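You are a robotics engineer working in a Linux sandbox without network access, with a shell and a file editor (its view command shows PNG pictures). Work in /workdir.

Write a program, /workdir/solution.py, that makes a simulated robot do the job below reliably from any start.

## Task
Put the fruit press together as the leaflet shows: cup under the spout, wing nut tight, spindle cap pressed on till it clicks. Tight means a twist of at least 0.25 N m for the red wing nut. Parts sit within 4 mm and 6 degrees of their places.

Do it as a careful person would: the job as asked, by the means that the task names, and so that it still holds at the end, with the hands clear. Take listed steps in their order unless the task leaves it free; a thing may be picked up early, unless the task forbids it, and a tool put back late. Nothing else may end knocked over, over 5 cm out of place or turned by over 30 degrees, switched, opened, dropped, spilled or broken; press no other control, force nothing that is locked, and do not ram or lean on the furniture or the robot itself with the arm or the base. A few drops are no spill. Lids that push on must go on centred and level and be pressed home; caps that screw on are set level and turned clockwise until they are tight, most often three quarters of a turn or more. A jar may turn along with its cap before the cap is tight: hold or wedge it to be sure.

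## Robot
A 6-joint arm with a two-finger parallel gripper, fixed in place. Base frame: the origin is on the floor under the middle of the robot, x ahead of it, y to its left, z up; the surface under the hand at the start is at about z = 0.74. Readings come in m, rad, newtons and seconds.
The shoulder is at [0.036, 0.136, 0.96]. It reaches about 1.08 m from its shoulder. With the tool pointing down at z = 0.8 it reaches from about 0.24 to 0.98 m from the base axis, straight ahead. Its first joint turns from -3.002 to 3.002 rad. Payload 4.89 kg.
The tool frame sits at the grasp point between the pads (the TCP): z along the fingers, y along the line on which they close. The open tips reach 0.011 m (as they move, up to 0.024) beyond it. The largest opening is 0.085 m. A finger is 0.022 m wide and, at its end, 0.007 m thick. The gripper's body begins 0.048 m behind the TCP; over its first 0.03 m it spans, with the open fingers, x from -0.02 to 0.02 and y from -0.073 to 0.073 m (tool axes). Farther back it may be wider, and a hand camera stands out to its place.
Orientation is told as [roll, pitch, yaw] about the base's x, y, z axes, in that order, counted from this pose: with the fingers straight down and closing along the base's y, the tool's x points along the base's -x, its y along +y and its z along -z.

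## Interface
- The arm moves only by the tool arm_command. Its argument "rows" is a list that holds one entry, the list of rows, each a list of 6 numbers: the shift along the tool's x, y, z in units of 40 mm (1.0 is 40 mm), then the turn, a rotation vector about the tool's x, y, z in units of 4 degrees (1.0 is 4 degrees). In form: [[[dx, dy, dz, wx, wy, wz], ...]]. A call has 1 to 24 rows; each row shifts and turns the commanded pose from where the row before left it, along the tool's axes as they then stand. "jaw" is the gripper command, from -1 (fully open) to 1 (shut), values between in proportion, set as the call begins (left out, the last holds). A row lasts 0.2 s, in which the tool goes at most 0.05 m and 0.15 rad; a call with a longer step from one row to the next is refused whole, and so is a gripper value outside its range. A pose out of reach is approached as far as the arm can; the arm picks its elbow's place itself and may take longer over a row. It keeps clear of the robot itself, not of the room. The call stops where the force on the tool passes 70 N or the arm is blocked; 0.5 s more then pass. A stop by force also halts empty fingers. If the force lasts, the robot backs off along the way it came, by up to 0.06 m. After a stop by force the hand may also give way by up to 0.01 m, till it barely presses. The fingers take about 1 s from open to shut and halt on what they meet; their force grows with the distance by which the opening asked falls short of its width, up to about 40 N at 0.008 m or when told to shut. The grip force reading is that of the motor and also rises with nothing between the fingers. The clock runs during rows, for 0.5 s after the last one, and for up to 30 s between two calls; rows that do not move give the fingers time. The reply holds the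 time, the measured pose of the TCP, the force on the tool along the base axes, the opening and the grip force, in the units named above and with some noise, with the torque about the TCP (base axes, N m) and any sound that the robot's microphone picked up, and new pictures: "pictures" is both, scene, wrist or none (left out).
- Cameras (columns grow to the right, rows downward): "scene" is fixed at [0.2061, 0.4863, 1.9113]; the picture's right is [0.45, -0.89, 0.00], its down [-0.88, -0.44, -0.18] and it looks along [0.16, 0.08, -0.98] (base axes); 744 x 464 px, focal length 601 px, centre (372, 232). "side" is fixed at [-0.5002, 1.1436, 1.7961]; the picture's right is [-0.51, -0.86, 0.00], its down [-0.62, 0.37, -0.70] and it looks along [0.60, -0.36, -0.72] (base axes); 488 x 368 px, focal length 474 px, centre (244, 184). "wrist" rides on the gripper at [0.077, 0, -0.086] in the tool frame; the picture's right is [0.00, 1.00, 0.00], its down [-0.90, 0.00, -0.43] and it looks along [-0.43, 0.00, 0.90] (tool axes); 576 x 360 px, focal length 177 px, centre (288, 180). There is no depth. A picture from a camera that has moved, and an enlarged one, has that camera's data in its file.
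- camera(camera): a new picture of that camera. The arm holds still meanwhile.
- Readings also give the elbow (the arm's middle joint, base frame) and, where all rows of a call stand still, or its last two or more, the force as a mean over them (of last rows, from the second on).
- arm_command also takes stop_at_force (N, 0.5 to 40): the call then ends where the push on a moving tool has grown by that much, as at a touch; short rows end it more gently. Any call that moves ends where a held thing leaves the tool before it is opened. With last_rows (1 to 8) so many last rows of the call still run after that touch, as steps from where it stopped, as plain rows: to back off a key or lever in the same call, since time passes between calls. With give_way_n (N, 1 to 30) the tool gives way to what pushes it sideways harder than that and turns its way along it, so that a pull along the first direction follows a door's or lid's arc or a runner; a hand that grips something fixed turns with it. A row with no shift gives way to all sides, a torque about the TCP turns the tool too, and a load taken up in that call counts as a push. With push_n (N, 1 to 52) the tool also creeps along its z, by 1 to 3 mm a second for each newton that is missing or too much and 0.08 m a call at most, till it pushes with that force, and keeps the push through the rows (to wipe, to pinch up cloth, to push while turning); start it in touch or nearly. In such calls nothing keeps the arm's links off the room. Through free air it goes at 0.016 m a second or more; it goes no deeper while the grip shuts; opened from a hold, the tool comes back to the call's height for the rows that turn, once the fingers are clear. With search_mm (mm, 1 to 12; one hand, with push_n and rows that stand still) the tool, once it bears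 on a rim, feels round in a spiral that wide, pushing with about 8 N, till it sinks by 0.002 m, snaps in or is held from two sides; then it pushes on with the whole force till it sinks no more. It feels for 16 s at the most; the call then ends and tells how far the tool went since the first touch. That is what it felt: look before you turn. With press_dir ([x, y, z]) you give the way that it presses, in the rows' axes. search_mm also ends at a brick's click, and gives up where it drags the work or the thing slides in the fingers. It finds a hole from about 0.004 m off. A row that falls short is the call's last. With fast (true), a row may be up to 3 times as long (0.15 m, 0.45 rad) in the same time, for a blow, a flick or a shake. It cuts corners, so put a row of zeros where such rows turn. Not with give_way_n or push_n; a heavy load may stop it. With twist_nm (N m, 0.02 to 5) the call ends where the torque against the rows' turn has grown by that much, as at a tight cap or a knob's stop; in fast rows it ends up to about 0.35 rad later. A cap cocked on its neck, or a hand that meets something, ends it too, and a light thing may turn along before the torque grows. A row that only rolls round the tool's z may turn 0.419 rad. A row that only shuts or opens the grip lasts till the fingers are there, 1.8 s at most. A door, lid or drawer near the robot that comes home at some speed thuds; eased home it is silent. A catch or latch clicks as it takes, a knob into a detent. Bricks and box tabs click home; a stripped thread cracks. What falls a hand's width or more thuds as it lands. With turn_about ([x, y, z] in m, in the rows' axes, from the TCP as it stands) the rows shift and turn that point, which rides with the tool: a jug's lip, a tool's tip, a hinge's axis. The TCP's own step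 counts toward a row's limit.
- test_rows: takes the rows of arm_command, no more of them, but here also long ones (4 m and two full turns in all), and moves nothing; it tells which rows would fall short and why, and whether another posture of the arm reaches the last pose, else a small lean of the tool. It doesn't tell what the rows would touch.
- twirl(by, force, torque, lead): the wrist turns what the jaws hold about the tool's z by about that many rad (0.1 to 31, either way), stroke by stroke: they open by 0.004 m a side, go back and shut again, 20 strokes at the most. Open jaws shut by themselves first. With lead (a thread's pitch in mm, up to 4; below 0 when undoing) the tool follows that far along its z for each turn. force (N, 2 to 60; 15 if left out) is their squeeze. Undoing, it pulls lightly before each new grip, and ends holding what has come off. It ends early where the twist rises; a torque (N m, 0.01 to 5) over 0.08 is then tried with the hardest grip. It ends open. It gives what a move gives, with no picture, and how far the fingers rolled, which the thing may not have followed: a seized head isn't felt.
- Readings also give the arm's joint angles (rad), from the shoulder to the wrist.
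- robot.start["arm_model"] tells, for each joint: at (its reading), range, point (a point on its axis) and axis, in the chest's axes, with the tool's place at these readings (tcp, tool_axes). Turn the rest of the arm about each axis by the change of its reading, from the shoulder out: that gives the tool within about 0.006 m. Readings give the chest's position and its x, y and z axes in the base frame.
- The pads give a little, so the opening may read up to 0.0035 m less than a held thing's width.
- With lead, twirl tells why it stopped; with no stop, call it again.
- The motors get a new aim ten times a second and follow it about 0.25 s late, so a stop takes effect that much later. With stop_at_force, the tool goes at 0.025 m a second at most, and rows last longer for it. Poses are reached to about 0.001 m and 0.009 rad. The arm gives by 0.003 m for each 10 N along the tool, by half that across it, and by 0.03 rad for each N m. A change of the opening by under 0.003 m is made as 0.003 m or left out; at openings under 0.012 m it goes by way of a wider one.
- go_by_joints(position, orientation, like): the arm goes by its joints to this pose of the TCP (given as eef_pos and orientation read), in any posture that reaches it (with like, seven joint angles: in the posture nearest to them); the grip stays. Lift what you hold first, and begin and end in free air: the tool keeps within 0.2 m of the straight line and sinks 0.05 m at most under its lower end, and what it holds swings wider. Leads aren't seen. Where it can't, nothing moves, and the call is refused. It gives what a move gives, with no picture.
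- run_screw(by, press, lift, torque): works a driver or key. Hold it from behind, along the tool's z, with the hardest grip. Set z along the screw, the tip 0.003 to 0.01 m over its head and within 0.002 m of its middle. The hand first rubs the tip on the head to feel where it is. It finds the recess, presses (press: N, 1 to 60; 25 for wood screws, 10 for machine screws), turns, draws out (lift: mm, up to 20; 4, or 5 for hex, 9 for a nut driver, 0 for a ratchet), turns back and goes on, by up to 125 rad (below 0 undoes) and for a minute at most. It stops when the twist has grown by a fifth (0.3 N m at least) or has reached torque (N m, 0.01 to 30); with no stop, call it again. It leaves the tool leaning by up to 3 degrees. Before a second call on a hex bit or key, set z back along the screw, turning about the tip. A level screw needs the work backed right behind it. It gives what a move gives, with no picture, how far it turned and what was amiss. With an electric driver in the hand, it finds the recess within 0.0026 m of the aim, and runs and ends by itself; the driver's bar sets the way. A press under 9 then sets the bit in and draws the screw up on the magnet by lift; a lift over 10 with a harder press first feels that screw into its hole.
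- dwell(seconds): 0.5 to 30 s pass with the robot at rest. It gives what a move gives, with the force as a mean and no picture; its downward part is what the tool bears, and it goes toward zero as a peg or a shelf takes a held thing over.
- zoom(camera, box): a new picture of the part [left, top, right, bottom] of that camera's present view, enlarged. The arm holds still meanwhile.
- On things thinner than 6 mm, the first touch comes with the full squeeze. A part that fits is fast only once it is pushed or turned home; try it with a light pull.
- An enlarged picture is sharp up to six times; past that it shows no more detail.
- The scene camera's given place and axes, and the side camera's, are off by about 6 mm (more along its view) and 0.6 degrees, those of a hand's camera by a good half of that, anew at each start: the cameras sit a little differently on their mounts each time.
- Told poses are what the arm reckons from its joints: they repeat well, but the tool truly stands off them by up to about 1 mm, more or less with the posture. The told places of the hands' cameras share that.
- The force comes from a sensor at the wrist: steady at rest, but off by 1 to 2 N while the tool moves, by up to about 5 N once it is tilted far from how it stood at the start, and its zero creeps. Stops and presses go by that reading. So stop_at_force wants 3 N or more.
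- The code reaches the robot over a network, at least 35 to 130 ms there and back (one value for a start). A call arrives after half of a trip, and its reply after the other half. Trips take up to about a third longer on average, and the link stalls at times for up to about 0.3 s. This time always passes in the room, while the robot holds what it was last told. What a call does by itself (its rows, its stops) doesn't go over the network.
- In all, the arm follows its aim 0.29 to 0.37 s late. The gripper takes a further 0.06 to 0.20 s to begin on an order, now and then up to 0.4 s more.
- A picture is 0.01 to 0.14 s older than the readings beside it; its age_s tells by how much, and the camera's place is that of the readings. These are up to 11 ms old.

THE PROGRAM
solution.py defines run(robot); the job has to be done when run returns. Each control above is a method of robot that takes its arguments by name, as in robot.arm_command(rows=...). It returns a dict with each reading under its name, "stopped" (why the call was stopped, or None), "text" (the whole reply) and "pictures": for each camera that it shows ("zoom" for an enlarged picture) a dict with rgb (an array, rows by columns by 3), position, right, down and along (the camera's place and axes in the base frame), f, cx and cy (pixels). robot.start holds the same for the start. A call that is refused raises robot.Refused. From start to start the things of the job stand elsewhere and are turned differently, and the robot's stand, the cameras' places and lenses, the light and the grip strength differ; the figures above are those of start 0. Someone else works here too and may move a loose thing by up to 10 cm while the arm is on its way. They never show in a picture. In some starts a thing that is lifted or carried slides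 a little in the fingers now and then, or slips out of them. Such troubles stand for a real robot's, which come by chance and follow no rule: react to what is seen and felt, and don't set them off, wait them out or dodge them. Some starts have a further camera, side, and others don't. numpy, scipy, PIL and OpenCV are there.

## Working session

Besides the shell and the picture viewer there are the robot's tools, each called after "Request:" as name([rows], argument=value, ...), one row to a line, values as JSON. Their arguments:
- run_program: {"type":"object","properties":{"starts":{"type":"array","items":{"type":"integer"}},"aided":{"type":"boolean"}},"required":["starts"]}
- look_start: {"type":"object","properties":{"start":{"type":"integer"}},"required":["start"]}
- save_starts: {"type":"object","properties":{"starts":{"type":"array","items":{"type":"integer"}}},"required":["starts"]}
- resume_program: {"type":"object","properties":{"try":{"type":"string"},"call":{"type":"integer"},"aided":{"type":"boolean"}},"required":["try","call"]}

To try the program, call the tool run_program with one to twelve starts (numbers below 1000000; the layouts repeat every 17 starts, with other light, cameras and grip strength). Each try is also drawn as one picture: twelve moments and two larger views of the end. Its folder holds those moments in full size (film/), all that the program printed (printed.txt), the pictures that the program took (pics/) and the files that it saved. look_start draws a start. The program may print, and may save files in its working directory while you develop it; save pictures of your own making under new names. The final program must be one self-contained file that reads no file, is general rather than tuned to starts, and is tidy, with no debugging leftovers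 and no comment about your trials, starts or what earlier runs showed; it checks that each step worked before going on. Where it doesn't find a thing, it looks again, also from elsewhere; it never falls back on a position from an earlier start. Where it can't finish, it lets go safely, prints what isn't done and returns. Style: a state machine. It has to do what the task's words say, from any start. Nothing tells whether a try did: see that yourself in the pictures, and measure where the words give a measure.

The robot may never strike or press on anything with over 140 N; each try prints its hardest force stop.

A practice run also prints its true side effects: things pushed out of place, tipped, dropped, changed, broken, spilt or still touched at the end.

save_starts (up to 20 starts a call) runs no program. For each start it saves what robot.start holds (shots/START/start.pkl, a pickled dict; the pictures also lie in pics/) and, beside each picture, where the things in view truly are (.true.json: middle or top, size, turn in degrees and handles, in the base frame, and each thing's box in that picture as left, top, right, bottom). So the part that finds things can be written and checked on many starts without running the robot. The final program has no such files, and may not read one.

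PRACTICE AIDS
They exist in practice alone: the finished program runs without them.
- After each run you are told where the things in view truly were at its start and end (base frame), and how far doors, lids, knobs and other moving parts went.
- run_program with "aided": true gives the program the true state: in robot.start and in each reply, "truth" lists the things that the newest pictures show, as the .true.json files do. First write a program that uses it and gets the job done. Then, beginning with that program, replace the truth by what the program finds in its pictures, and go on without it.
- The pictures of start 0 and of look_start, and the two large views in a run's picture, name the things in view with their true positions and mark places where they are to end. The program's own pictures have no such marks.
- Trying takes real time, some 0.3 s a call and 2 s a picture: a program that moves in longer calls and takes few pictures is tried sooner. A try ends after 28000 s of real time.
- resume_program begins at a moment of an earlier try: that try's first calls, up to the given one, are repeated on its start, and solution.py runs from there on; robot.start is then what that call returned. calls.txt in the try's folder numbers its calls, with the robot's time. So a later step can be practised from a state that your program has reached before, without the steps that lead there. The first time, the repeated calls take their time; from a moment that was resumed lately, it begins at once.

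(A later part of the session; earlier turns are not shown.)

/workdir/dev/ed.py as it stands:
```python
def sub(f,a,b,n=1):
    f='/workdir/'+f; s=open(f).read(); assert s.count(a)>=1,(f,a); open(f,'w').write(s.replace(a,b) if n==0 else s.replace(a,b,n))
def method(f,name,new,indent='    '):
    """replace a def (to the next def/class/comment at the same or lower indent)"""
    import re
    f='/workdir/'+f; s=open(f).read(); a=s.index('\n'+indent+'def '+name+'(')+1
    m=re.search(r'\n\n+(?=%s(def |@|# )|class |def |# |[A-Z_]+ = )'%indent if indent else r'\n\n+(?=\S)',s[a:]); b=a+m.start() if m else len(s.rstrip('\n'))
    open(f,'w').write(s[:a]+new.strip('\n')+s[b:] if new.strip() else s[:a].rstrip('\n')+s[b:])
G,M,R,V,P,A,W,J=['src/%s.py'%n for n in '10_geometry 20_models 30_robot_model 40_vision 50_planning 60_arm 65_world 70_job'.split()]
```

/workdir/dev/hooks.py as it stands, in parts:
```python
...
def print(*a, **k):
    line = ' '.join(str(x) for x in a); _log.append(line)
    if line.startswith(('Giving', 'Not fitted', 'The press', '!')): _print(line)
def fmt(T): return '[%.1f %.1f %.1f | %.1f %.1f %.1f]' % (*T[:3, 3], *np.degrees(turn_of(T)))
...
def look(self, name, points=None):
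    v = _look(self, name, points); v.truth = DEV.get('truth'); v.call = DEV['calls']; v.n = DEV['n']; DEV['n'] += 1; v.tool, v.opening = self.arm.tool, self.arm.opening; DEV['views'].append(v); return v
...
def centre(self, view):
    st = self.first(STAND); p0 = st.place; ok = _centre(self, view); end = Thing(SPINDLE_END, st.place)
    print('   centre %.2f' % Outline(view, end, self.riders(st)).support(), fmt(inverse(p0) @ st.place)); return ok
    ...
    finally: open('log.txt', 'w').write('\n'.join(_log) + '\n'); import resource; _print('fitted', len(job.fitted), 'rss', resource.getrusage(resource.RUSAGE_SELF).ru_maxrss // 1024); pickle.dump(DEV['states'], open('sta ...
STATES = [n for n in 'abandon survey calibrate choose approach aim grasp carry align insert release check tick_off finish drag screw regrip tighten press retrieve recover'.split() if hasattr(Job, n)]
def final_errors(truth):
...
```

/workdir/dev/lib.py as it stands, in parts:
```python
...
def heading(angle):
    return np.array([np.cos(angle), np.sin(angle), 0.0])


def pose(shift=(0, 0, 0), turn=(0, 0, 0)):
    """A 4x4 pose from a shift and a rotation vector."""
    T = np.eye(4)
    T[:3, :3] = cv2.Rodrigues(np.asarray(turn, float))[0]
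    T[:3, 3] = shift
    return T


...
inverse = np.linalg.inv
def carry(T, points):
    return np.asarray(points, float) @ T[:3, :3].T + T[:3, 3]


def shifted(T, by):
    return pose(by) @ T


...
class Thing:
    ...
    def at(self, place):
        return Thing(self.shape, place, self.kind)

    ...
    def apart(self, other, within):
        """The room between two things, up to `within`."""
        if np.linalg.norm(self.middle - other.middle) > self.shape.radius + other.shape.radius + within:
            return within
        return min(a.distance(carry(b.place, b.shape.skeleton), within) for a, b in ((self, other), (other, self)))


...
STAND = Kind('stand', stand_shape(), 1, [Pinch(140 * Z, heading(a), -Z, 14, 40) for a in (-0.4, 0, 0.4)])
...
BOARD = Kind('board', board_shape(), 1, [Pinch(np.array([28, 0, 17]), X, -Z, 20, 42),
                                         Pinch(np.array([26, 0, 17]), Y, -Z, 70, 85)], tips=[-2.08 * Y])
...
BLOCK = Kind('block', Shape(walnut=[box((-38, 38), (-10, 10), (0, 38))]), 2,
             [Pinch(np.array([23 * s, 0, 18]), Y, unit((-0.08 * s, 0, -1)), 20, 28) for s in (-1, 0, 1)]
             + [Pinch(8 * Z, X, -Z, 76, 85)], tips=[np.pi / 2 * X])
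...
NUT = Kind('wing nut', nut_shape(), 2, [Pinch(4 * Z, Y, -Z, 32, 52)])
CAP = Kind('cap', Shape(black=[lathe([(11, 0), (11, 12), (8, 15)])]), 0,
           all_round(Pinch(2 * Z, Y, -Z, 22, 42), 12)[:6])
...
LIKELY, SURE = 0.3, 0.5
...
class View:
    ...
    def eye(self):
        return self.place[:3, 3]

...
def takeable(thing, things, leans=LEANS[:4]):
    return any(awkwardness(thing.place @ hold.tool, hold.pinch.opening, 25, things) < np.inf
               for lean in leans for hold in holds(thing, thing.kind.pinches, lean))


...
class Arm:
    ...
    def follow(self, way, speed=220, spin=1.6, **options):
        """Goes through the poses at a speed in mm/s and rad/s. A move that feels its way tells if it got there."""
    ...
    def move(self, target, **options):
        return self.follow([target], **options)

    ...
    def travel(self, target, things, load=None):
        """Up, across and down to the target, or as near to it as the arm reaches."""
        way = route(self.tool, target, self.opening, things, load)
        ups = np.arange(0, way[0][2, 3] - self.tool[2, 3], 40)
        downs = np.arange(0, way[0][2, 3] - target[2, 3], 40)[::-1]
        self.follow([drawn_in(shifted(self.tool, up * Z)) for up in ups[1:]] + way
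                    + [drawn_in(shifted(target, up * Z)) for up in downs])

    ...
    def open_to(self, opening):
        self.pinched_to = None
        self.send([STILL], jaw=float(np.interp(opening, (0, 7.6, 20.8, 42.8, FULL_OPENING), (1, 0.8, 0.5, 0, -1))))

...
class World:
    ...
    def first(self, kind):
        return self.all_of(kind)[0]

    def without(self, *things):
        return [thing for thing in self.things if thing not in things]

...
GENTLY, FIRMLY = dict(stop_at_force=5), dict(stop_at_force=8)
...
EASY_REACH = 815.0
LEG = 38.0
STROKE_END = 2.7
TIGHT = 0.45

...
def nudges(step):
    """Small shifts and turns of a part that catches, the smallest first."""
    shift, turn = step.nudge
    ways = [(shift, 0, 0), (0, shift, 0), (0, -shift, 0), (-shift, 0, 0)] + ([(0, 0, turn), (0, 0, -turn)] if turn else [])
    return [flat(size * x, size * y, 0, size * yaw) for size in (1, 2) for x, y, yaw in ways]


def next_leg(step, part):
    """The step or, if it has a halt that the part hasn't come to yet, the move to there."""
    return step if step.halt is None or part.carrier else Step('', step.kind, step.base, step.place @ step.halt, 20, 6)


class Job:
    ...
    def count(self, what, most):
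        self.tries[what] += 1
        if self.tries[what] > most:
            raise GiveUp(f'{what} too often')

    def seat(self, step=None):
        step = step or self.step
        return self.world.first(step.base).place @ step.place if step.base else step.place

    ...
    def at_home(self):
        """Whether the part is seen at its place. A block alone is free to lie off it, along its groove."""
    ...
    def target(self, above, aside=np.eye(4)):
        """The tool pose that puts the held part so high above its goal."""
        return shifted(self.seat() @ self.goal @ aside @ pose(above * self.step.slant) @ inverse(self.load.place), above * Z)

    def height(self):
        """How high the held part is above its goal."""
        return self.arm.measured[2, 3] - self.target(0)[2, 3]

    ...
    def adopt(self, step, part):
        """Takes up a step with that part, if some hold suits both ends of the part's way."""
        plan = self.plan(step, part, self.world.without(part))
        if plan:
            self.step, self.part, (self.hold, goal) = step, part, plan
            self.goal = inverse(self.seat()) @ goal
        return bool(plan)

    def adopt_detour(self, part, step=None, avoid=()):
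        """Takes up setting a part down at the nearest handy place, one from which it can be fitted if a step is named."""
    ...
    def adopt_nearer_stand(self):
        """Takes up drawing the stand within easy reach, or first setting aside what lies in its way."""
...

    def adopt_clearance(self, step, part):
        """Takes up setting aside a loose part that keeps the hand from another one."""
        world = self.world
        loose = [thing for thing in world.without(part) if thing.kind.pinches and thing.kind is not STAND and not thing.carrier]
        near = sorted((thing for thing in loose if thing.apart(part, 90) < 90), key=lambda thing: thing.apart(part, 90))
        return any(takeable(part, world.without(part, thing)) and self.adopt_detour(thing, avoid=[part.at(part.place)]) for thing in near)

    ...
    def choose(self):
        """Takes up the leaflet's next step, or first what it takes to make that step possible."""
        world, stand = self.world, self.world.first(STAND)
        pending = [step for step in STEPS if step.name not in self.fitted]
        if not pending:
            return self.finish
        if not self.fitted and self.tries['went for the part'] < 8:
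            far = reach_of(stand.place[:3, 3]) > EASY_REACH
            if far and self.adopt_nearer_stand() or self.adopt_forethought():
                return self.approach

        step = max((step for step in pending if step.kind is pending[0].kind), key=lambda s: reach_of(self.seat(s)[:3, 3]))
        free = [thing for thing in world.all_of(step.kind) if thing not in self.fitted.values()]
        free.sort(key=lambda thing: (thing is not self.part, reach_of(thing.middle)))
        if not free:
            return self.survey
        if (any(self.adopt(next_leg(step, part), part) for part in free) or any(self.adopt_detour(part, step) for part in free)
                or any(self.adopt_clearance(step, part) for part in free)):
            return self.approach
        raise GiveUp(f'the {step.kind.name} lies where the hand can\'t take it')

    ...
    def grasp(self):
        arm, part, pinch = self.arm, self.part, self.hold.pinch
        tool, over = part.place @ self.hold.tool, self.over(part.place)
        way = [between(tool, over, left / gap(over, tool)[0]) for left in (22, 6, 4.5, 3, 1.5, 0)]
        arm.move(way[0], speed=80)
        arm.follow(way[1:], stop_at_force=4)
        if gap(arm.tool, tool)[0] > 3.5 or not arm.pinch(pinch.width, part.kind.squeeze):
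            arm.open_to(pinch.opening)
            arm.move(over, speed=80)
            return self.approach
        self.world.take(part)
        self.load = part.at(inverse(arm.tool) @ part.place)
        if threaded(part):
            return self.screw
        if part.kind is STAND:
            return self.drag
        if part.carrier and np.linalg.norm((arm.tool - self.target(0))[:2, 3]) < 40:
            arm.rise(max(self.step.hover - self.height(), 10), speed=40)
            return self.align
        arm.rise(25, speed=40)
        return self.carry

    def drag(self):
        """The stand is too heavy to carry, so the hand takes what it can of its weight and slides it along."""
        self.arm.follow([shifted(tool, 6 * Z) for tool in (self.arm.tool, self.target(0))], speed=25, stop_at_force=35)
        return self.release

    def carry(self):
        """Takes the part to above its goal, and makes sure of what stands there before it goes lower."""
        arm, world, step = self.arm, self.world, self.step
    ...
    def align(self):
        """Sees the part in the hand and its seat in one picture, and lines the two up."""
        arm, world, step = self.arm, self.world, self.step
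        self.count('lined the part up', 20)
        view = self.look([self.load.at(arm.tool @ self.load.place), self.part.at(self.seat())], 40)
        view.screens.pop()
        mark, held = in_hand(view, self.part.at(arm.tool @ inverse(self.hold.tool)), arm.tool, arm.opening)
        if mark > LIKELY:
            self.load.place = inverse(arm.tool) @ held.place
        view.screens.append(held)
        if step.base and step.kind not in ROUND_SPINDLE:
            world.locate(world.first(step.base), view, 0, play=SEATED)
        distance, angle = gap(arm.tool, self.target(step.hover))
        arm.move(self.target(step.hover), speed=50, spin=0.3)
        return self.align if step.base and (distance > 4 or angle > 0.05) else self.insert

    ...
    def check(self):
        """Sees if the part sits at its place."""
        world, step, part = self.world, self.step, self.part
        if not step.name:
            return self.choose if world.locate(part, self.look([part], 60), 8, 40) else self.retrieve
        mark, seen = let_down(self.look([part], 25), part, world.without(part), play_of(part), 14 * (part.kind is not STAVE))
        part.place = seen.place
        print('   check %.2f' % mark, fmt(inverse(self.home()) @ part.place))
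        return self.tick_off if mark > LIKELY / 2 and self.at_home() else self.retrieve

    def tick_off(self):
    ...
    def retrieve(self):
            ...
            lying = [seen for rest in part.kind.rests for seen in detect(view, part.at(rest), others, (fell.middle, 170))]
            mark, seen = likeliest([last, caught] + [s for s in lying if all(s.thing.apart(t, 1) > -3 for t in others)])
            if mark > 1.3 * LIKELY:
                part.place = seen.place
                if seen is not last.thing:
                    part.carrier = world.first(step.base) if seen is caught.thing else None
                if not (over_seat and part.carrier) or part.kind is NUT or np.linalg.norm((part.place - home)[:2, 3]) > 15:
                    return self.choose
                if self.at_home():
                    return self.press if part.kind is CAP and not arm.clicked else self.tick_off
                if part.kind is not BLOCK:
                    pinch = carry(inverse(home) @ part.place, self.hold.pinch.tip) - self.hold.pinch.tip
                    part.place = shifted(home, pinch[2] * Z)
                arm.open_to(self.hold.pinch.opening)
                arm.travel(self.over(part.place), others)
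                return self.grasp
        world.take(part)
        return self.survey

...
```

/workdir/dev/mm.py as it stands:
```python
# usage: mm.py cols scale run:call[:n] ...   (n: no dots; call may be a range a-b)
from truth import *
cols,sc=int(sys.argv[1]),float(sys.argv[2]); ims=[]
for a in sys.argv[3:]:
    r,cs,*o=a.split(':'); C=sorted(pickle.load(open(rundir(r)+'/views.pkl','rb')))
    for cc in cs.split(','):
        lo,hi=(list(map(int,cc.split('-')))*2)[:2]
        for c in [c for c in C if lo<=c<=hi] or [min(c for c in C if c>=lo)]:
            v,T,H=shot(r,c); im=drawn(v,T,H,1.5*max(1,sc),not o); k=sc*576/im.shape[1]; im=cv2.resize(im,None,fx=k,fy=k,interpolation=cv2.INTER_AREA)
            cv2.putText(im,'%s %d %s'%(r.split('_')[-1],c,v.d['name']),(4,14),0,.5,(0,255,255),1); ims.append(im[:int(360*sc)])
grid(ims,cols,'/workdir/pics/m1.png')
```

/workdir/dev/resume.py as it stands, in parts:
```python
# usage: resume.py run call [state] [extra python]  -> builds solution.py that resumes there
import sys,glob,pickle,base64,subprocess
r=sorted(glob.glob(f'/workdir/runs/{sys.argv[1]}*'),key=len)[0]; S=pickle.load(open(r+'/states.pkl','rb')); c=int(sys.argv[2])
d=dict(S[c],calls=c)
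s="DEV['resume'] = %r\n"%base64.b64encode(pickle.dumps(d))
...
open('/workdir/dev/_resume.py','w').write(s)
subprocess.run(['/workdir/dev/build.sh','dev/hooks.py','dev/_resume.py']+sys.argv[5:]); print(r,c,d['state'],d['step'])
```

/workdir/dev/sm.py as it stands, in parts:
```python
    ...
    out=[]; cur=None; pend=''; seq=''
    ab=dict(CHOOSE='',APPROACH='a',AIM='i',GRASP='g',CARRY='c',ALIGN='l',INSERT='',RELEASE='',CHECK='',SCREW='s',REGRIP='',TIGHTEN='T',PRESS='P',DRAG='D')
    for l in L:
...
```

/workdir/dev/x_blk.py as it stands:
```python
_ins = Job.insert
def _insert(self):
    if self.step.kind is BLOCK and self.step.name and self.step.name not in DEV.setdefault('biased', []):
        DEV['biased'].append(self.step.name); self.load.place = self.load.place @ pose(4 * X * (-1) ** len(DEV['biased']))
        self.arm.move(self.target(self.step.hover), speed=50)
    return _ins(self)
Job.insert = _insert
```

```bash
cd /workdir && python3 dev/sm.py '026*' | sed -E 's/s[0-9]+@[0-9]+ -?[0-3],\(0\.[6-9][0-9]\); //g' | cut -c1-1300
```

```text
026_start118: cup@15 0,(0.94); pan@37 1,(0.67); cage@61 1,(0.44); ^board@288 1,; board 1@306 aigll9,-3,(0.73); ^board@327 1,; board 2@346 aigll-3,(0.41); block 1@365 0,(0.83 4 0 -0 -0 -0 0)<retrieve@388>gll-0,(0.82); block 2@408 0,(0.75 -4 -1 -0 -0 0 1)<retrieve@431>glll1,(0.74); plate@453 0,(0.76); wing nut@473 10,s*13T(0.81 0 1 -1 0 1 -73); cap@597 aigcl0,P(0.71)<finish@624> !cup 1.7/-0/0 pan 1.3/0/0 cage 2.7/-0/0 board 2.4/-0/0 block 

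026_start119: cup@15 -0,(0.90); pan@37 1,(0.66); cage@62 1,(0.42); s10@201 1,(0.78 -3 -0 -0 0 0 0); ^board@283 0,; board 1@302 aigll10,11,10,10,-3,(0.47); ^board@329 1,; board 2@347 aigll-4,(0.70); block 1@366 aia-0,(0.77 3 -0 0 0 -0 -0)<retrieve@399>gll-0,(0.78); block 2@419 -1,(0.85 -4 1 -0 0 -0 -0)<retrieve@442>gll-1,(0.84); plate@462 0,(0.76); wing nut@483 10,s*13T(0.80 -1 0 -0 0 1 -7); cap@608 aigcl1,P(0.68)<finish@635> !cup 1.0/-0/0 pan 0.7/0/0 cage 1.5/1/0 board 0.9/0/0 block 1 

026_start120: ~board@27 aigcl0,aigcl0,aigcl-0,aigcl0,aigcl0,aigcl-0,aigcl-0,aigcl-0,aigcl-0,aigcl-0,aigc<abandon@216> Giving up: carried the part too often.<finish@221> !cup 397.6/-0/0 pan 302.3/47/0 cage 442.1/-4/0 board 267.4/- 

026_start121: cup@16 16,16,15,15,15,15,15,16,15,cll-1,(0.93); pan@67 1,(0.63); cage@92 1,(0.44); s10@214 1,(0.63 -7 2 0 0 0 -0)<retrieve@234>; ^board@319 1,; board 1@337 aigll-4,(0.51); ^board@356 2,; board 2@375 aigll-3,(0.60); block 1@394 -0,(0.82 4 0 -0 -0 -0 -0)<retrieve@418>gl-0,(0.82); block 2@436 l1,(0.53); plate@461 1,(0.70); wing nut@481 10,s*13T(0.81 0 -0 -0 -0 -0 -9); cap@605 aigcl1,P(0.71)<finish@632> !cup 1.0/-0/0 pan 1.7/0/0 cage 2.7/0/0 board 1.3/-1/0 block  

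026_start122: ~stand@15 aigD; cup@27 1,(0.82); pan@49 0,(0.59); cage@73 1,(0.37); s5@133 ll2,(0.78); ^board@302 1,; board 1@321 aigll-3,(0.46); ^board@340 1,; board 2@358 aigll10,11,11,-3,(0.65); block 2@383 2,(0.79 4 0 0 -0 -0 0)<retrieve@406>; block 1@408 2,(0.77 -4 -0 -0 0 -0 0)<retrieve@431>gll2,(0.80); plate@451 1,(0.82); wing nut@471 10,s*13T(0.77 1 -0 -1 -0 0 -96); cap@595 aigcl1,P(0.78)<finish@622> !cup 1.6/0/0 pan 0.8/0/0 cage 1.8/-1/0 board 1.5/1/0 block 4 

026_start123: cup@16 2,(0.61); pan@38 -0,(0.52); cage@63 2,(0.38); ^board@288 2,; board 1@308 aigll12,12,12,12,9,3,-2,(0.36); ^board@339 1,; board 2@357 aigll9,8,8,8,8,8,8,1,-2,(0.66); block 2@392 7,-0,(0.70 6 -2 -0 -0 1 -0)<retrieve@417>gll-3,(0.69 -4 -1 0 -0 0 -0)<retrieve@437>; block 1@439 10,1,(0.70 -3 -1 0 0 1 0)<retrieve@464>gll3,(0.78); plate@484 1,(0.75); wing nut@504 11,s*13T(0.71 -0 1 -1 -0 2 -45); cap@628 aigcl1,P(0.63)<finish@655> !cup 1.1/-0/0 pan 1.3/0/0 cage 1.9/-1/0 board 1.4/1/0 block  

026_start124: cup@15 0,(0.93); pan@37 1,(0.66); cage@61 1,(0.39); s1@202 1,(0.77 3 -1 -0 -0 -0 0); s10@243 1,(0.50); ^board@284 1,; board 1@303 aigll-3,(0.64); ^board@322 1,; board 2@340 aigll11,11,11,11,11,10,11,11,11,11,9,11,11,<recover@381>(0.29 6 -0 -0 -0 -0 -2)<retrieve@383><survey@390><survey@424><survey@458><survey@492><abandon@492> Giving up: searched the table too often.<finish@492> !cup 1.5/-0/0 pan 1.0/0/0 cage 34.6/2/0 board 4.8/-2/18 bloc 

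026_start125: cup@27 1,(0.82); pan@49 1,(0.52); cage@74 1,(0.45); s8@278 l4,(0.83); ^board@300 1,; board 1@319 aigll-3,(0.37); ^board@338 1,; board 2@356 aigll2,-4,(0.66); block 1@378 -1,(0.76 4 0 -0 0 0 0)<retrieve@402>gl-0,(0.76); block 2@420 -1,(0.78 -5 -0 0 0 0 -0)<retrieve@443>gll-0,(0.74); plate@463 0,(0.78); wing nut@483 10,s*13T(0.80 -1 1 -0 0 2 -11); cap@608 aigcl0,P(0.70)<finish@636> !cup 3.4/0/0 pan 0.9/1/0 cage 1.0/-0/0 board 1.1/0/0 block 1 
```

```bash
cd /workdir && grep -v "^   #" runs/026_start120/log.txt | cut -c1-210 | head -70
```

```text
 SURVEY #0-5 cpu27.7 stand:0.46,0.23,0.23,0.21 rack:0.57,0.30,0.28,0.11 leaflet:0.58,0.41,0.28,0.19 pan:0.51,0.46,0.44,0.42 cage:0.44,0.42,0.39,0.28 cup:0.39,0.38,0.25,0.24 plate:0.58,0.18,0.16,0.13 wing nut:0.
stand 335 673 53; rack 613 575 -54; leaflet 494 864 49; pan 186 945 105; cage -37 823 -19; cup 390 452 0; plate 615 407 -0; wing nut 142 696 61; board 466 478 50; board 601 264 -142; block 730 469 51; block 477
 CALIBRATE #5-18 cpu6.7 stand:0.64,0.61,0.60,0.58 cam[0.0 0.0 0.0 | 0.0 0.0 0.0] stand[382.2 740.6 740.0 | 0.0 0.0 57.4] Tstand(-0.9 -0.2 0.0 0 t0)
 CALIBRATE #18-27 cpu6.4 stand:0.61,0.60,0.59,0.59 cam[-3.6 2.5 3.5 | -0.1 -0.2 0.6] stand[382.0 740.7 740.0 | 0.0 0.0 56.7] Tstand(-1.1 -0.1 0.0 -0 t0)
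~board CHOOSE #27-27 cpu15.1 pitch -0 tip [26  0 17] roll -0.2/2.3
~board APPROACH #27-30 cpu0.4 board:0.72 plate:0.54 dplate[2.3 -4.6 -0.0 | -0.0 0.0 -0.0] dboard[1.2 -0.8 0.0 | 0.0 -0.0 -1.1] Tstand(-1.1 -0.1 0.0 -0 t0) Tboard(-1.1 0.5 0.0 -1 t0)
~board AIM #30-32 cpu0.2 board:0.77 dboard[0.2 0.1 0.0 | 0.0 -0.0 -0.0] Tstand(-1.1 -0.1 0.0 -0 t0) Tboard(-1.1 0.6 0.0 -1 t0)
~board GRASP #32-36 cpu0.0
~board CARRY #36-39 cpu0.2 plate:0.53 dplate[-0.5 0.1 -0.0 | -0.0 0.0 0.0] Tstand(-1.1 -0.1 0.0 -0 t0) Tboard(-2.9 0.5 1.0 -1 t0)
~board ALIGN #39-41 cpu1.7 slide[-0.9 0.1 0.7 | -0.1 0.8 -0.1] Tstand(-1.1 -0.1 0.0 -0 t0) Tboard(-0.9 0.5 1.0 -1 t1)
   short 0.3 [0.0 0.0 0.0 | 0.0 0.0 0.0]
~board INSERT #41-42 cpu0.0
~board RELEASE #42-44 cpu0.0
~board CHECK #44-45 cpu0.8 board:0.71,0.71,0.44,0.09 dboard[0.3 0.9 0.0 | 0.0 -0.0 -0.5] Tstand(-1.1 -0.1 0.0 -0 t0) Tboard(-1.5 0.3 0.0 -1 t0)
~board CHOOSE #45-45 cpu15.7 pitch -0 tip [26  0 17] roll -0.2/-0.2
~board APPROACH #45-48 cpu0.2 board:0.69 dboard[-0.2 -0.0 0.0 | 0.0 -0.0 0.1] Tstand(-1.1 -0.1 0.0 -0 t0) Tboard(-1.5 0.2 0.0 -1 t0)
~board AIM #48-50 cpu0.2 board:0.75 dboard[-0.1 -0.2 0.0 | 0.0 -0.0 -0.1] Tstand(-1.1 -0.1 0.0 -0 t0) Tboard(-1.5 -0.1 0.0 -1 t0)
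~board GRASP #50-54 cpu0.0
~board CARRY #54-57 cpu0.2 plate:0.55 dplate[-0.1 0.0 -0.0 | -0.0 0.0 0.0] Tstand(-1.1 -0.1 0.0 -0 t0) Tboard(-0.7 1.4 0.0 -0 t0)
~board ALIGN #57-59 cpu1.5 slide[0.1 0.2 0.5 | -0.0 0.3 0.2] Tstand(-1.1 -0.1 0.0 -0 t0) Tboard(-0.7 0.4 1.0 -0 t1)
   short 0.0 [0.0 0.0 0.0 | 0.0 0.0 0.0]
~board INSERT #59-60 cpu0.0
~board RELEASE #60-62 cpu0.0
~board CHECK #62-63 cpu0.8 board:0.71,0.71,0.42,0.10 dboard[-0.4 0.2 0.0 | 0.0 -0.0 -0.2] Tstand(-1.1 -0.1 0.0 -0 t0) Tboard(-1.2 0.2 0.0 -0 t0)
~board CHOOSE #63-63 cpu17.2 pitch -0 tip [26  0 17] roll -0.2/-0.2
~board APPROACH #63-66 cpu0.2 board:0.67 dboard[0.1 0.2 0.0 | 0.0 -0.0 0.1] Tstand(-1.1 -0.1 0.0 -0 t0) Tboard(-1.2 0.4 0.0 -0 t0)
~board AIM #66-68 cpu0.2 board:0.76 dboard[0.1 -0.2 0.0 | 0.0 -0.0 -0.1] Tstand(-1.1 -0.1 0.0 -0 t0) Tboard(-1.0 0.4 0.0 -0 t0)
~board GRASP #68-72 cpu0.0
~board CARRY #72-75 cpu0.2 plate:0.56 dplate[0.2 -0.1 -0.0 | -0.0 0.0 0.0] Tstand(-1.1 -0.1 0.0 -0 t0) Tboard(-0.8 1.4 1.0 -0 t1)
~board ALIGN #75-77 cpu1.8 slide[0.1 0.1 0.4 | 0.1 0.8 -0.3] Tstand(-1.1 -0.1 0.0 -0 t0) Tboard(-1.8 1.4 0.0 -0 t0)
   short -0.0 [0.0 0.0 0.0 | 0.0 0.0 0.0]
~board INSERT #77-78 cpu0.0
~board RELEASE #78-80 cpu0.0
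~board CHECK #80-81 cpu0.7 board:0.70,0.70,0.44,0.10 dboard[-0.1 0.2 0.0 | 0.0 -0.0 -0.4] Tstand(-1.1 -0.1 0.0 -0 t0) Tboard(-1.0 0.5 0.0 -1 t0)
~board CHOOSE #81-81 cpu18.9 pitch -0 tip [26  0 17] roll -0.2/-0.2
~board APPROACH #81-84 cpu0.2 board:0.70 dboard[-0.0 0.3 0.0 | 0.0 -0.0 0.0] Tstand(-1.1 -0.1 0.0 -0 t0) Tboard(-1.3 0.7 0.0 -1 t0)
~board AIM #84-86 cpu0.2 board:0.73 dboard[0.1 0.1 0.0 | 0.0 -0.0 -0.0] Tstand(-1.1 -0.1 0.0 -0 t0) Tboard(-1.2 0.9 0.0 -1 t0)
~board GRASP #86-90 cpu0.0
~board CARRY #90-93 cpu0.2 plate:0.54 dplate[0.0 0.0 -0.0 | -0.0 0.0 -0.0] Tstand(-1.1 -0.1 0.0 -0 t0) Tboard(-1.0 -0.5 0.0 -1 t0)
~board ALIGN #93-95 cpu1.5 slide[-0.6 0.0 -0.1 | -0.2 0.6 0.0] Tstand(-1.1 -0.1 0.0 -0 t0) Tboard(-1.0 0.5 0.0 -1 t0)
   short 0.0 [0.0 0.0 0.0 | 0.0 0.0 0.0]
~board INSERT #95-96 cpu0.0
~board RELEASE #96-98 cpu0.0
~board CHECK #98-99 cpu0.8 board:0.71,0.71,0.43,0.10 dboard[0.2 0.2 0.0 | 0.0 -0.0 -0.1] Tstand(-1.1 -0.1 0.0 -0 t0) Tboard(-1.0 -0.2 0.0 -1 t0)
~board CHOOSE #99-99 cpu14.3 pitch -0 tip [26  0 17] roll -0.2/-0.2
~board APPROACH #99-102 cpu0.2 board:0.71 dboard[0.0 -0.1 0.0 | 0.0 -0.0 0.0] Tstand(-1.1 -0.1 0.0 -0 t0) Tboard(-0.9 -0.2 0.0 -1 t0)
~board AIM #102-104 cpu0.2 board:0.74 dboard[0.1 -0.1 0.0 | 0.0 -0.0 -0.1] Tstand(-1.1 -0.1 0.0 -0 t0) Tboard(-0.8 -0.2 0.0 -1 t0)
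~board GRASP #104-108 cpu0.0
~board CARRY #108-111 cpu0.2 plate:0.51 dplate[-0.0 0.2 -0.0 | -0.0 -0.0 -0.0] Tstand(-1.1 -0.1 0.0 -0 t0) Tboard(-2.0 0.6 1.0 -1 t1)
~board ALIGN #111-113 cpu1.4 slide[-0.3 0.0 0.6 | -0.4 0.5 0.0] Tstand(-1.1 -0.1 0.0 -0 t0) Tboard(-1.0 0.6 0.0 -1 t1)
   short 0.1 [0.0 0.0 0.0 | 0.0 0.0 0.0]
~board INSERT #113-114 cpu0.0
~board RELEASE #114-116 cpu0.0
~board CHECK #116-117 cpu0.9 board:0.74,0.73,0.45,0.10 dboard[0.2 -0.5 0.0 | 0.0 -0.0 -0.2] Tstand(-1.1 -0.1 0.0 -0 t0) Tboard(-1.5 0.4 0.0 -1 t0)
~board CHOOSE #117-117 cpu18.7 pitch -0 tip [26  0 17] roll -0.2/-0.2
~board APPROACH #117-120 cpu0.2 board:0.70 dboard[0.0 0.1 0.0 | 0.0 -0.0 0.1] Tstand(-1.1 -0.1 0.0 -0 t0) Tboard(-1.6 0.5 0.0 -1 t0)
~board AIM #120-122 cpu0.2 board:0.76 dboard[-0.1 -0.1 0.0 | 0.0 -0.0 -0.1] Tstand(-1.1 -0.1 0.0 -0 t0) Tboard(-1.6 0.4 0.0 -1 t0)
~board GRASP #122-126 cpu0.0
~board CARRY #126-129 cpu0.2 plate:0.57 dplate[-0.1 -0.3 -0.0 | -0.0 0.0 0.0] Tstand(-1.1 -0.1 0.0 -0 t0) Tboard(-2.1 0.7 1.0 -1 t0)
~board ALIGN #129-131 cpu1.6 slide[-0.8 0.1 0.9 | 0.2 1.1 -0.1] Tstand(-1.1 -0.1 0.0 -0 t0) Tboard(-1.7 0.3 0.0 -0 t1)
   short -0.1 [0.0 0.0 0.0 | 0.0 0.0 0.0]
~board INSERT #131-132 cpu0.0
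~board RELEASE #132-134 cpu0.0
~board CHECK #134-135 cpu0.6 board:0.70,0.70,0.43,0.10 dboard[0.5 -0.2 0.0 | 0.0 -0.0 -0.3] Tstand(-1.1 -0.1 0.0 -0 t0) Tboard(-0.3 0.6 0.0 -0 t0)
~board CHOOSE #135-135 cpu18.1 pitch -0 tip [26  0 17] roll -0.2/-0.2
~board APPROACH #135-138 cpu0.2 board:0.70 dboard[-0.1 0.4 0.0 | 0.0 -0.0 -0.0] Tstand(-1.1 -0.1 0.0 -0 t0) Tboard(-0.7 0.8 0.0 -0 t0)
~board AIM #138-140 cpu0.1 board:0.76 dboard[0.1 -0.2 0.0 | 0.0 -0.0 0.0] Tstand(-1.1 -0.1 0.0 -0 t0) Tboard(-0.5 0.8 0.0 -0 t0)
~board GRASP #140-144 cpu0.0
~board CARRY #144-147 cpu0.2 plate:0.54 dplate[-0.1 0.0 -0.0 | -0.0 0.0 0.0] Tstand(-1.1 -0.1 0.0 -0 t0) Tboard(-0.8 -0.6 1.0 -0 t1)
~board ALIGN #147-149 cpu1.5 slide[0.3 0.0 0.4 | -0.2 0.5 0.3] Tstand(-1.1 -0.1 0.0 -0 t0) Tboard(-0.8 0.4 1.0 -0 t1)
```

```bash
cd /workdir && awk '/board 2 CHOOSE #340/,/RETRIEVE/' runs/026_start124/log.txt | grep -v "^   #3[5-7]" | cut -c1-200 | tail -32; cat dev/sim.py; grep -hoE "[A-Z]+ #[0-9]+-[0-9]+.* dstand\[-?[0-9]{2,}[^]]*\]|[A-Z]+ #[0-9]+-[0-9]+.* dstand\[-?[0-9.]+ -?[0-9]{2,}[^]]*\]" runs/0{16,17,18,19,24,26}*/log.txt | cut -c1-150; cd dev; python3 mm.py 3 1 026_start124:350-389
```

```text
board 2 CHOOSE #340-340 cpu0.1 pitch -0 tip [20.5  0.  34.3] roll -0.1/-0.1
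   #341 t676.5 jaw=0.27 z255.0 F [0.0, -0.9, -0.2] M [0.12, -0.01, -0.01] w31.1/0N 
board 2 APPROACH #340-342 cpu0.0
board 2 AIM #342-343 cpu0.2 board:0.67 dboard[-0.1 -0.3 0.0 | -0.2 0.0 0.0] Tstand(0.9 -1.2 -0.2 0 t0) Tcage(-0.9 -1.7 -0.1 -0 t0) Tpan(-1.0 -1.3 -0.2 -1 t0) Tboard(0.1 -0.8 -0.2 -0 t0)
   #345 t681.7 stop_at_force=4.00 z231.9 F [0.2, -1.0, 3.2] M [0.04, 0.02, 0.01] w31.1/0N 
   #346 t683.8 jaw=0.72 z232.7 F [0.1, -1.0, 6.5] M [-0.02, 0.07, 0.01] w18.7/22N 
board 2 GRASP #343-347 cpu0.0
board 2 ALIGN #347-349 cpu2.1 slide[0.1 -0.2 1.4 | 0.4 0.8 0.5] Tstand(0.9 -1.2 -0.2 0 t0) Tcage(-0.9 -1.7 -0.1 -0 t0) Tpan(-1.0 -1.3 -0.2 -1 t0) Tboard(-0.7 -1.9 1.9 -1 t1)
board 2 ALIGN #349-351 cpu1.9 slide[-0.1 0.0 -0.0 | -0.1 0.2 -0.2] Tstand(0.9 -1.2 -0.2 0 t0) Tcage(-0.9 -1.7 -0.1 -0 t0) Tpan(-1.0 -1.3 -0.2 -1 t0) Tboard(-0.7 -1.9 1.9 -1 t1)
   short 10.8 [0.0 0.0 0.0 | 0.0 0.0 0.0]
   short 10.9 [0.9 0.0 0.0 | 0.0 0.0 0.0]
   short 11.0 [0.0 0.9 0.0 | 0.0 0.0 0.0]
   short 11.0 [0.0 -0.9 0.0 | 0.0 0.0 0.0]
   short 10.7 [-0.9 0.0 0.0 | 0.0 0.0 0.0]
   short 10.5 [0.0 0.0 0.0 | 0.0 0.0 1.1]
   short 10.8 [0.0 0.0 0.0 | 0.0 0.0 -1.1]
   short 11.0 [1.8 0.0 0.0 | 0.0 0.0 0.0]
   short 10.7 [0.0 1.8 0.0 | 0.0 0.0 0.0]
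   short 10.9 [0.0 -1.8 0.0 | 0.0 0.0 0.0]
   short 9.3 [-1.8 0.0 0.0 | 0.0 0.0 0.0]
   short 10.9 [0.0 0.0 0.0 | 0.0 0.0 2.3]
   #380 t746.5 stop_at_force=5.00 z158.6 F [0.6, -0.6, 0.4] M [0.1, -0.01, 0.01] w18.7/22N stopped in row 7: touch STOP
   short 10.8 [0.0 0.0 0.0 | 0.0 0.0 -2.3]
   #381 t751.3 z264.4 F [0.8, -0.4, 0.5] M [0.06, 0.1, 0.0] w0.0/0N stopped in row 16: the held thing left the tool; the commanded pose is now the measured one STOP
board 2 INSERT #351-381 cpu0.3 Tstand(0.9 -1.2 -0.2 0 t0) Tpan(1.0 -0.3 -0.2 -1 t0)
board 2 RECOVER #381-381 cpu0.0
   #382 t752.7 jaw=0.27 z264.2 F [0.6, -0.2, 0.7] M [0.03, 0.07, 0.01] w31.1/0N 
board 2 RELEASE #381-382 cpu0.0
   check 0.29 [6.4 -0.4 -0.1 | -0.0 -0.2 -1.5]
board 2 CHECK #382-383 cpu1.5 board:0.38,0.37,0.37,0.36 dboard[6.4 -0.4 -0.1 | -0.0 -0.2 -1.5] Tstand(0.9 -1.2 -0.2 0 t0) Tpan(1.0 -0.3 -0.2 -1 t0) Tboard(-0.8 -2.4 0.8 -0 t18)
board 2 RETRIEVE #383-390 cpu32.2 board:0.39,0.39,0.38,0.36 Tstand(0.9 -1.2 -0.2 0 t0) Tpan(1.0 -0.3 -0.2 -1 t0) Tboard(-0.8 -2.4 0.8 -0 t18)
# offline plan simulator: python3 sim.py [seeds]
from truth import *
import time
RUNS={0:'016_start0',1:'016_start1',2:'000_layout2',3:'016_start3',4:'013_start4',5:'000_layout5',6:'018_start40',7:'018_start41',8:'016_start8',9:'018_start43',10:'018_start44',11:'018_start45',12:'018_start46',13:'018_start47',14:'016_start14',15:'016_start15',16:'016_start16'}
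def first_job(n):
    S=pickle.load(open(rundir(RUNS[n])+'/states.pkl','rb'))
    cs=[c for c in sorted(S) if S[c]['state']=='choose'] or [c for c in sorted(S) if S[c]['state']=='calibrate']
    j=job_at(RUNS[n],cs[0]); j.fitted={}; j.part=j.step=None; return j
def displace(j,part,rng):
    table=cv2.convexHull(np.float32(j.world.footprints)); R=j.world.riders(part)
    for _ in range(200):
        T=turned(shifted(part.place,rng.uniform(50,100)*heading(rng.uniform(0,6.3))),rng.uniform(-.5,.5)*Z,part.middle); t=part.at(T)
        if all(t.apart(o,16)>12 for o in j.world.without(part,*R)) and cv2.pointPolygonTest(table,t.middle[:2],True)>-10: j.world.put(part,T); return True
def simulate(n,seed=None):
    j=first_job(n); w=j.world; out=[]; rng=np.random.default_rng(seed); worst=0
    victim=None if seed is None else rng.choice([t for t in w.things if t.carrier is None and t.kind is not LEAFLET])
    for it in range(60):
        t0=time.process_time()
        try: s=j.choose()
        except GiveUp as e: out.append('GIVEUP '+str(e)); break
        worst=max(worst,time.process_time()-t0)
        if s==j.finish: out.append('ok'); break
        if s==j.survey: out.append('SURVEY'); break
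        j.tries['went for the part']+=1
        if victim is not None and (j.part.bottom is victim or victim.kind is STAND):
            displace(j,victim,rng); out.append('*%s@%.0f*'%(victim.kind.name,reach_of(victim.middle))); victim=None; continue
        st,p=j.step,j.part; lean=np.degrees(j.hold.pitch)
        fr=room(p.place@j.hold.tool,j.hold.pinch.opening,w.without(p)); gr=room(j.seat()@j.goal@j.hold.tool,j.hold.pinch.width+LET_GO,w.without(p))
        if seed is None or not st.name and not st.base or abs(lean)>1:
            if st.kind is not STAVE or abs(lean)>1 or j.hold.pinch.width>10: out.append('%s%s%s(%.0f/%.0f%s)'%('' if st.name else '~' if not st.base else '^',st.kind.name[:5],' L%.0f'%lean if abs(lean)>1 else '',fr,gr,' w70' if j.hold.pinch.width==70 else ''))
        w.put(p,j.home()); p.carrier=st.base and w.first(st.base)
        if st.name: j.tick_off()
    print(n,seed,' '.join(out),'cpu%.0f'%worst,flush=True)
if __name__=='__main__':
    for n in (eval(sys.argv[1]) if len(sys.argv)>1 else range(17)):
        for seed in (eval(sys.argv[2]) if len(sys.argv)>2 else [None]): simulate(n,seed if seed is None else 100*n+seed)
```

View /workdir/pics/m1.png

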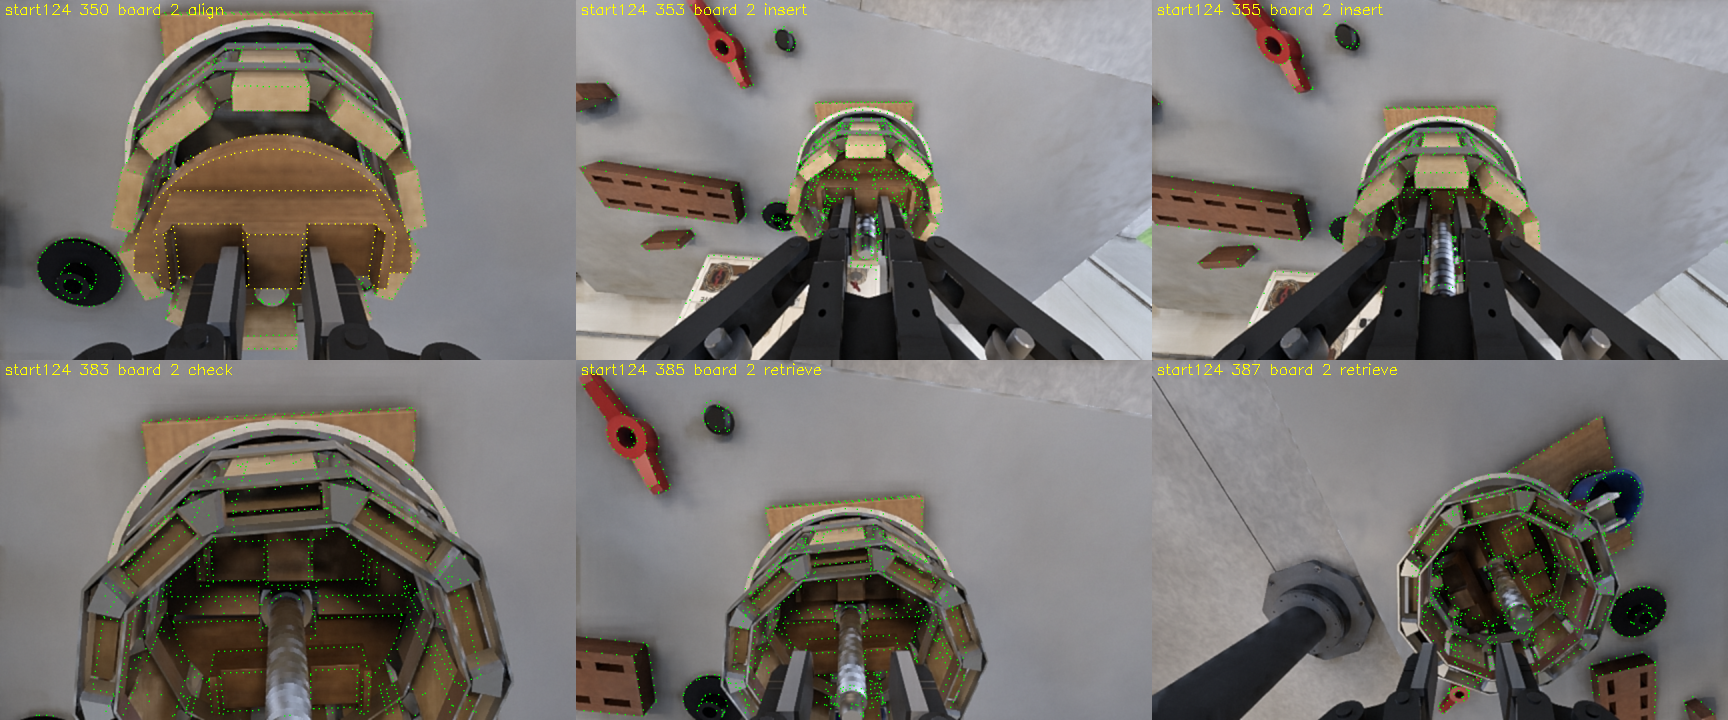

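```bash
cd /workdir/dev && cat > _e.py <<'E'
from ed import *
method(J,'lower','''
    def lower(self, floor, aside):
        """Lowers the part till it bears on something, in legs, between which a picture sets the hand's drift right."""
        while True:
            level = self.height() - LEG
            last = level < floor + 24
            if not self.arm.move(self.target(floor if last else level, aside), speed=9, **self.step.feel) or last:
                print('   short %.1f' % self.height(), fmt(aside))
                return self.height()
            self.cameras.look('wrist')

    def work_down(self, floor, enough):
        """Lowers the part and, where it catches before it is low enough, nudges it one way after the other.

        Tells the heights at which it has stopped since it last got on."""
        arm, aside, untried = self.arm, np.eye(4), nudges(self.step)
        self.count('lowered the part', 16)
        heights = [self.lower(floor, aside)]
        for _ in range(24):
            if heights[-1] <= enough or not untried:
                break
            trial = aside @ untried.pop(0)
            arm.follow([shifted(arm.tool, 5 * Z), self.target(heights[-1] + 5, trial)], speed=15)
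            heights.append(self.lower(floor, trial))
            if heights[-1] < min(heights[:-1]) - 4:
                aside, untried, heights = trial, nudges(self.step), heights[-1:]
        return heights
''')
method(J,'insert','''
    def shove(self):
        """The cage may stand off centre. So a board stops within the upper hoop and shoves it till it has room all round."""
        if self.work_down(IN_HOOP, IN_HOOP + 4)[-1] > IN_HOOP + 4:
            return self.withdraw
        self.cameras.look('wrist')
        for angle in 1.26, -1.26, 0:
            self.arm.move(self.target(IN_HOOP, pose(1.5 * heading(angle) - IN_HOOP * self.step.slant)), speed=5, **GENTLY)
        self.arm.move(self.target(IN_HOOP), speed=9)
        return self.insert

    def insert(self):
        """Lowers the part to its seat. If it stops at one height try after try, it has slid in the fingers and is there."""
        step = self.step
        self.arm.sounds = ''
        heights = self.work_down(-12, step.short)
        bottomed = np.ptp(heights) < 2 and heights[-1] < step.short + 6 and self.tries['withdrew the part'] > 1
        if heights[-1] > step.short and not bottomed:
            return self.withdraw
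        return self.regrip if step.kind is NUT and step.name else self.release

    def withdraw(self):
        """Takes a part that won't go in back up the way it came."""
        self.count('withdrew the part', 8)
        self.arm.follow([shifted(self.arm.tool, 5 * Z), self.target(self.height() + 5)], speed=15)
        self.arm.move(self.target(self.step.hover + 20), speed=40)
        return self.carry
''')
sub(J,"        return self.align if step.base and (distance > 4 or angle > 0.05) else self.insert",
"""        if step.base and (distance > 4 or angle > 0.05):
            return self.align
        return self.shove if step.kind is BOARD and step.name else self.insert""")
sub(J,"LEG = 38.0\n","LEG = 38.0\nIN_HOOP = 52.0\n")
sub(J,"""        if part.kind is STAND:
            return self.drag
        if part.carrier and np.linalg.norm((arm.tool - self.target(0))[:2, 3]) < 40:
""","""        over_seat = part.carrier and np.linalg.norm((arm.tool - self.target(0))[:2, 3]) < 40
        if part.kind is STAND or over_seat and part.kind is BLOCK and self.height() < 3:
            return self.drag
        if over_seat:
""")
method(J,'drag','''
    def drag(self):
        """Takes some of a part's weight and slides it along: the stand, which is too heavy to carry, or a block in its groove."""
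        ease = 6 if self.part.kind is STAND else 1
        self.arm.follow([shifted(tool, ease * Z) for tool in (self.arm.tool, self.target(0))], speed=25, stop_at_force=35)
        return self.release
''')
sub(J,"""        return self.tick_off if mark > LIKELY / 2 and self.at_home() else self.retrieve
""","""        if mark > LIKELY / 2 and self.at_home():
            return self.tick_off
        return self.grasp if part.kind is BLOCK and mark > LIKELY else self.retrieve
""")
sub(J,"""                if self.at_home():
                    return self.press if part.kind is CAP and not arm.clicked else self.tick_off
                if part.kind is not BLOCK:
                    pinch = carry(inverse(home) @ part.place, self.hold.pinch.tip) - self.hold.pinch.tip
                    part.place = shifted(home, pinch[2] * Z)
                arm.open_to(self.hold.pinch.opening)
                arm.travel(self.over(part.place), others)
                return self.grasp
""","""                if self.at_home() and part.kind is not BLOCK:
                    return self.press if part.kind is CAP and not arm.clicked else self.tick_off
                pinch = carry(inverse(home) @ part.place, self.hold.pinch.tip) - self.hold.pinch.tip
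                part.place = shifted(home, pinch[2] * Z)
                arm.open_to(self.hold.pinch.opening)
                arm.travel(self.over(part.place), others)
                return self.check if part.kind is BLOCK and pinch[2] < 3 else self.grasp
""")
sub(J,"""        arm, part, pinch = self.arm, self.part, self.hold.pinch
        tool, over =""","""        arm, part, pinch = self.arm, self.part, self.hold.pinch
        self.count('gripped the part', 40)
        tool, over =""")
sub(J,"""        if (any(self.adopt(next_leg(step, part), part) for part in free) or any(self.adopt_detour(part, step) for part in free)
                or any(self.adopt_clearance(step, part) for part in free)):
            return self.approach
""","""        if (any(self.adopt(next_leg(step, part), part) for part in free) or any(self.adopt_detour(part, step) for part in free)
                or any(self.adopt_clearance(part) for part in free) or not self.fitted and self.adopt_nearer_stand()):
            return self.approach
""")
method(J,'adopt_clearance','''
    def adopt_clearance(self, part):
        """Takes up setting aside a loose part that keeps the hand from another one."""
        world = self.world
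        loose = [thing for thing in world.without(part) if thing.kind.pinches and thing.kind is not STAND and not thing.carrier]
        near = sorted((thing for thing in loose if thing.apart(part, 90) < 90), key=lambda thing: thing.apart(part, 90))
        return not takeable(part, world.without(part)) and any(
            takeable(part, world.without(part, thing)) and self.adopt_detour(thing, avoid=[part.at(part.place)]) for thing in near)
''')
sub('dev/hooks.py',"align insert release","align shove withdraw insert release")
sub('dev/sm.py',"DRAG='D'","DRAG='D',SHOVE='S',WITHDRAW='W'")
sub('dev/sim.py',"    for it in range(60):","    if os.environ.get('STAND'): victim=w.first(STAND)\n    for it in range(60):")
E
python3 _e.py && cd .. && python3 dev/resume.py 026_start124 351 shove "DEV['stop'] = lambda job, name: name == 'check' and job.step.kind is BLOCK and len(job.fitted) == 16 and job.at_home(); DEV['verbose'] = 1" dev/x_blk.py
```

```text
/workdir/runs/026_start124 351 insert board 2
```

Request:
resume_program(try="026_start124", call=351, aided=true)

```text
start 124: the program ran to its end; ended at 804 s after 61 calls; force stops 0; side effects: none; picture: runs/027_start124/film.png
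truly, at the start (base frame, m): press stand middle [0.44, 0.716, 0.845], turned 146.0 degrees; blue juice cup middle [0.623, 0.34, 0.766], turned -85.0 degrees; white juice pan middle [0.341, 0.971, 0.751], turned -126.0 degrees; hoop cage middle [0.17, 0.84, 0.773], turned 74.0 degrees; stave middle [0.68, 0.595, 0.792], turned -45.0 degrees; stave middle [0.711, 0.563, 0.792], turned -45.0 degrees; stave middle [0.743, 0.531, 0.792], turned -45.0 degrees; stave middle [0.775, 0.499, 0.792], turned -45.0 degrees; stave middle [0.807, 0.467, 0.792], turned -45.0 degrees; stave middle [0.713, 0.629, 0.792], turned -45.0 degrees; stave middle [0.745, 0.597, 0.792], turned -45.0 degrees; stave middle [0.777, 0.565, 0.792], turned -45.0 degrees; stave middle [0.809, 0.533, 0.792], turned -45.0 degrees; stave middle [0.841, 0.501, 0.792], turned -45.0 degrees; half-round pressing board middle [0.858, 0.355, 0.761], turned 27.0 degrees; pressing block middle [0.877, 0.607, 0.759], turned -121.0 degrees
truly, at the end (base frame, m): press stand middle [0.44, 0.716, 0.845], turned 146.0 degrees; blue juice cup middle [0.487, 0.785, 0.782], turned -59.0 degrees; white juice pan middle [0.428, 0.697, 0.831], turned 146.0 degrees; hoop cage middle [0.417, 0.682, 0.857], turned 38.0 degrees; stave middle [0.453, 0.734, 0.868], turned -34.0 degrees; stave middle [0.416, 0.744, 0.868], turned 2.0 degrees; stave middle [0.476, 0.703, 0.868], turned 110.0 degrees; stave middle [0.38, 0.731, 0.868], turned 38.0 degrees; stave middle [0.477, 0.665, 0.868], turned 74.0 degrees; stave middle [0.358, 0.7, 0.868], turned 74.0 degrees; stave middle [0.455, 0.633, 0.868], turned 38.0 degrees; stave middle [0.359, 0.662, 0.868], turned 110.0 degrees; stave middle [0.419, 0.62, 0.868],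 turned 2.0 degrees; stave middle [0.383, 0.631, 0.868], turned -34.0 degrees; half-round pressing board middle [0.4, 0.658, 0.845], turned 145.0 degrees; pressing block middle [0.737, 0.43, 0.759], turned -120.0 degrees
fitted 16 rss 130
```

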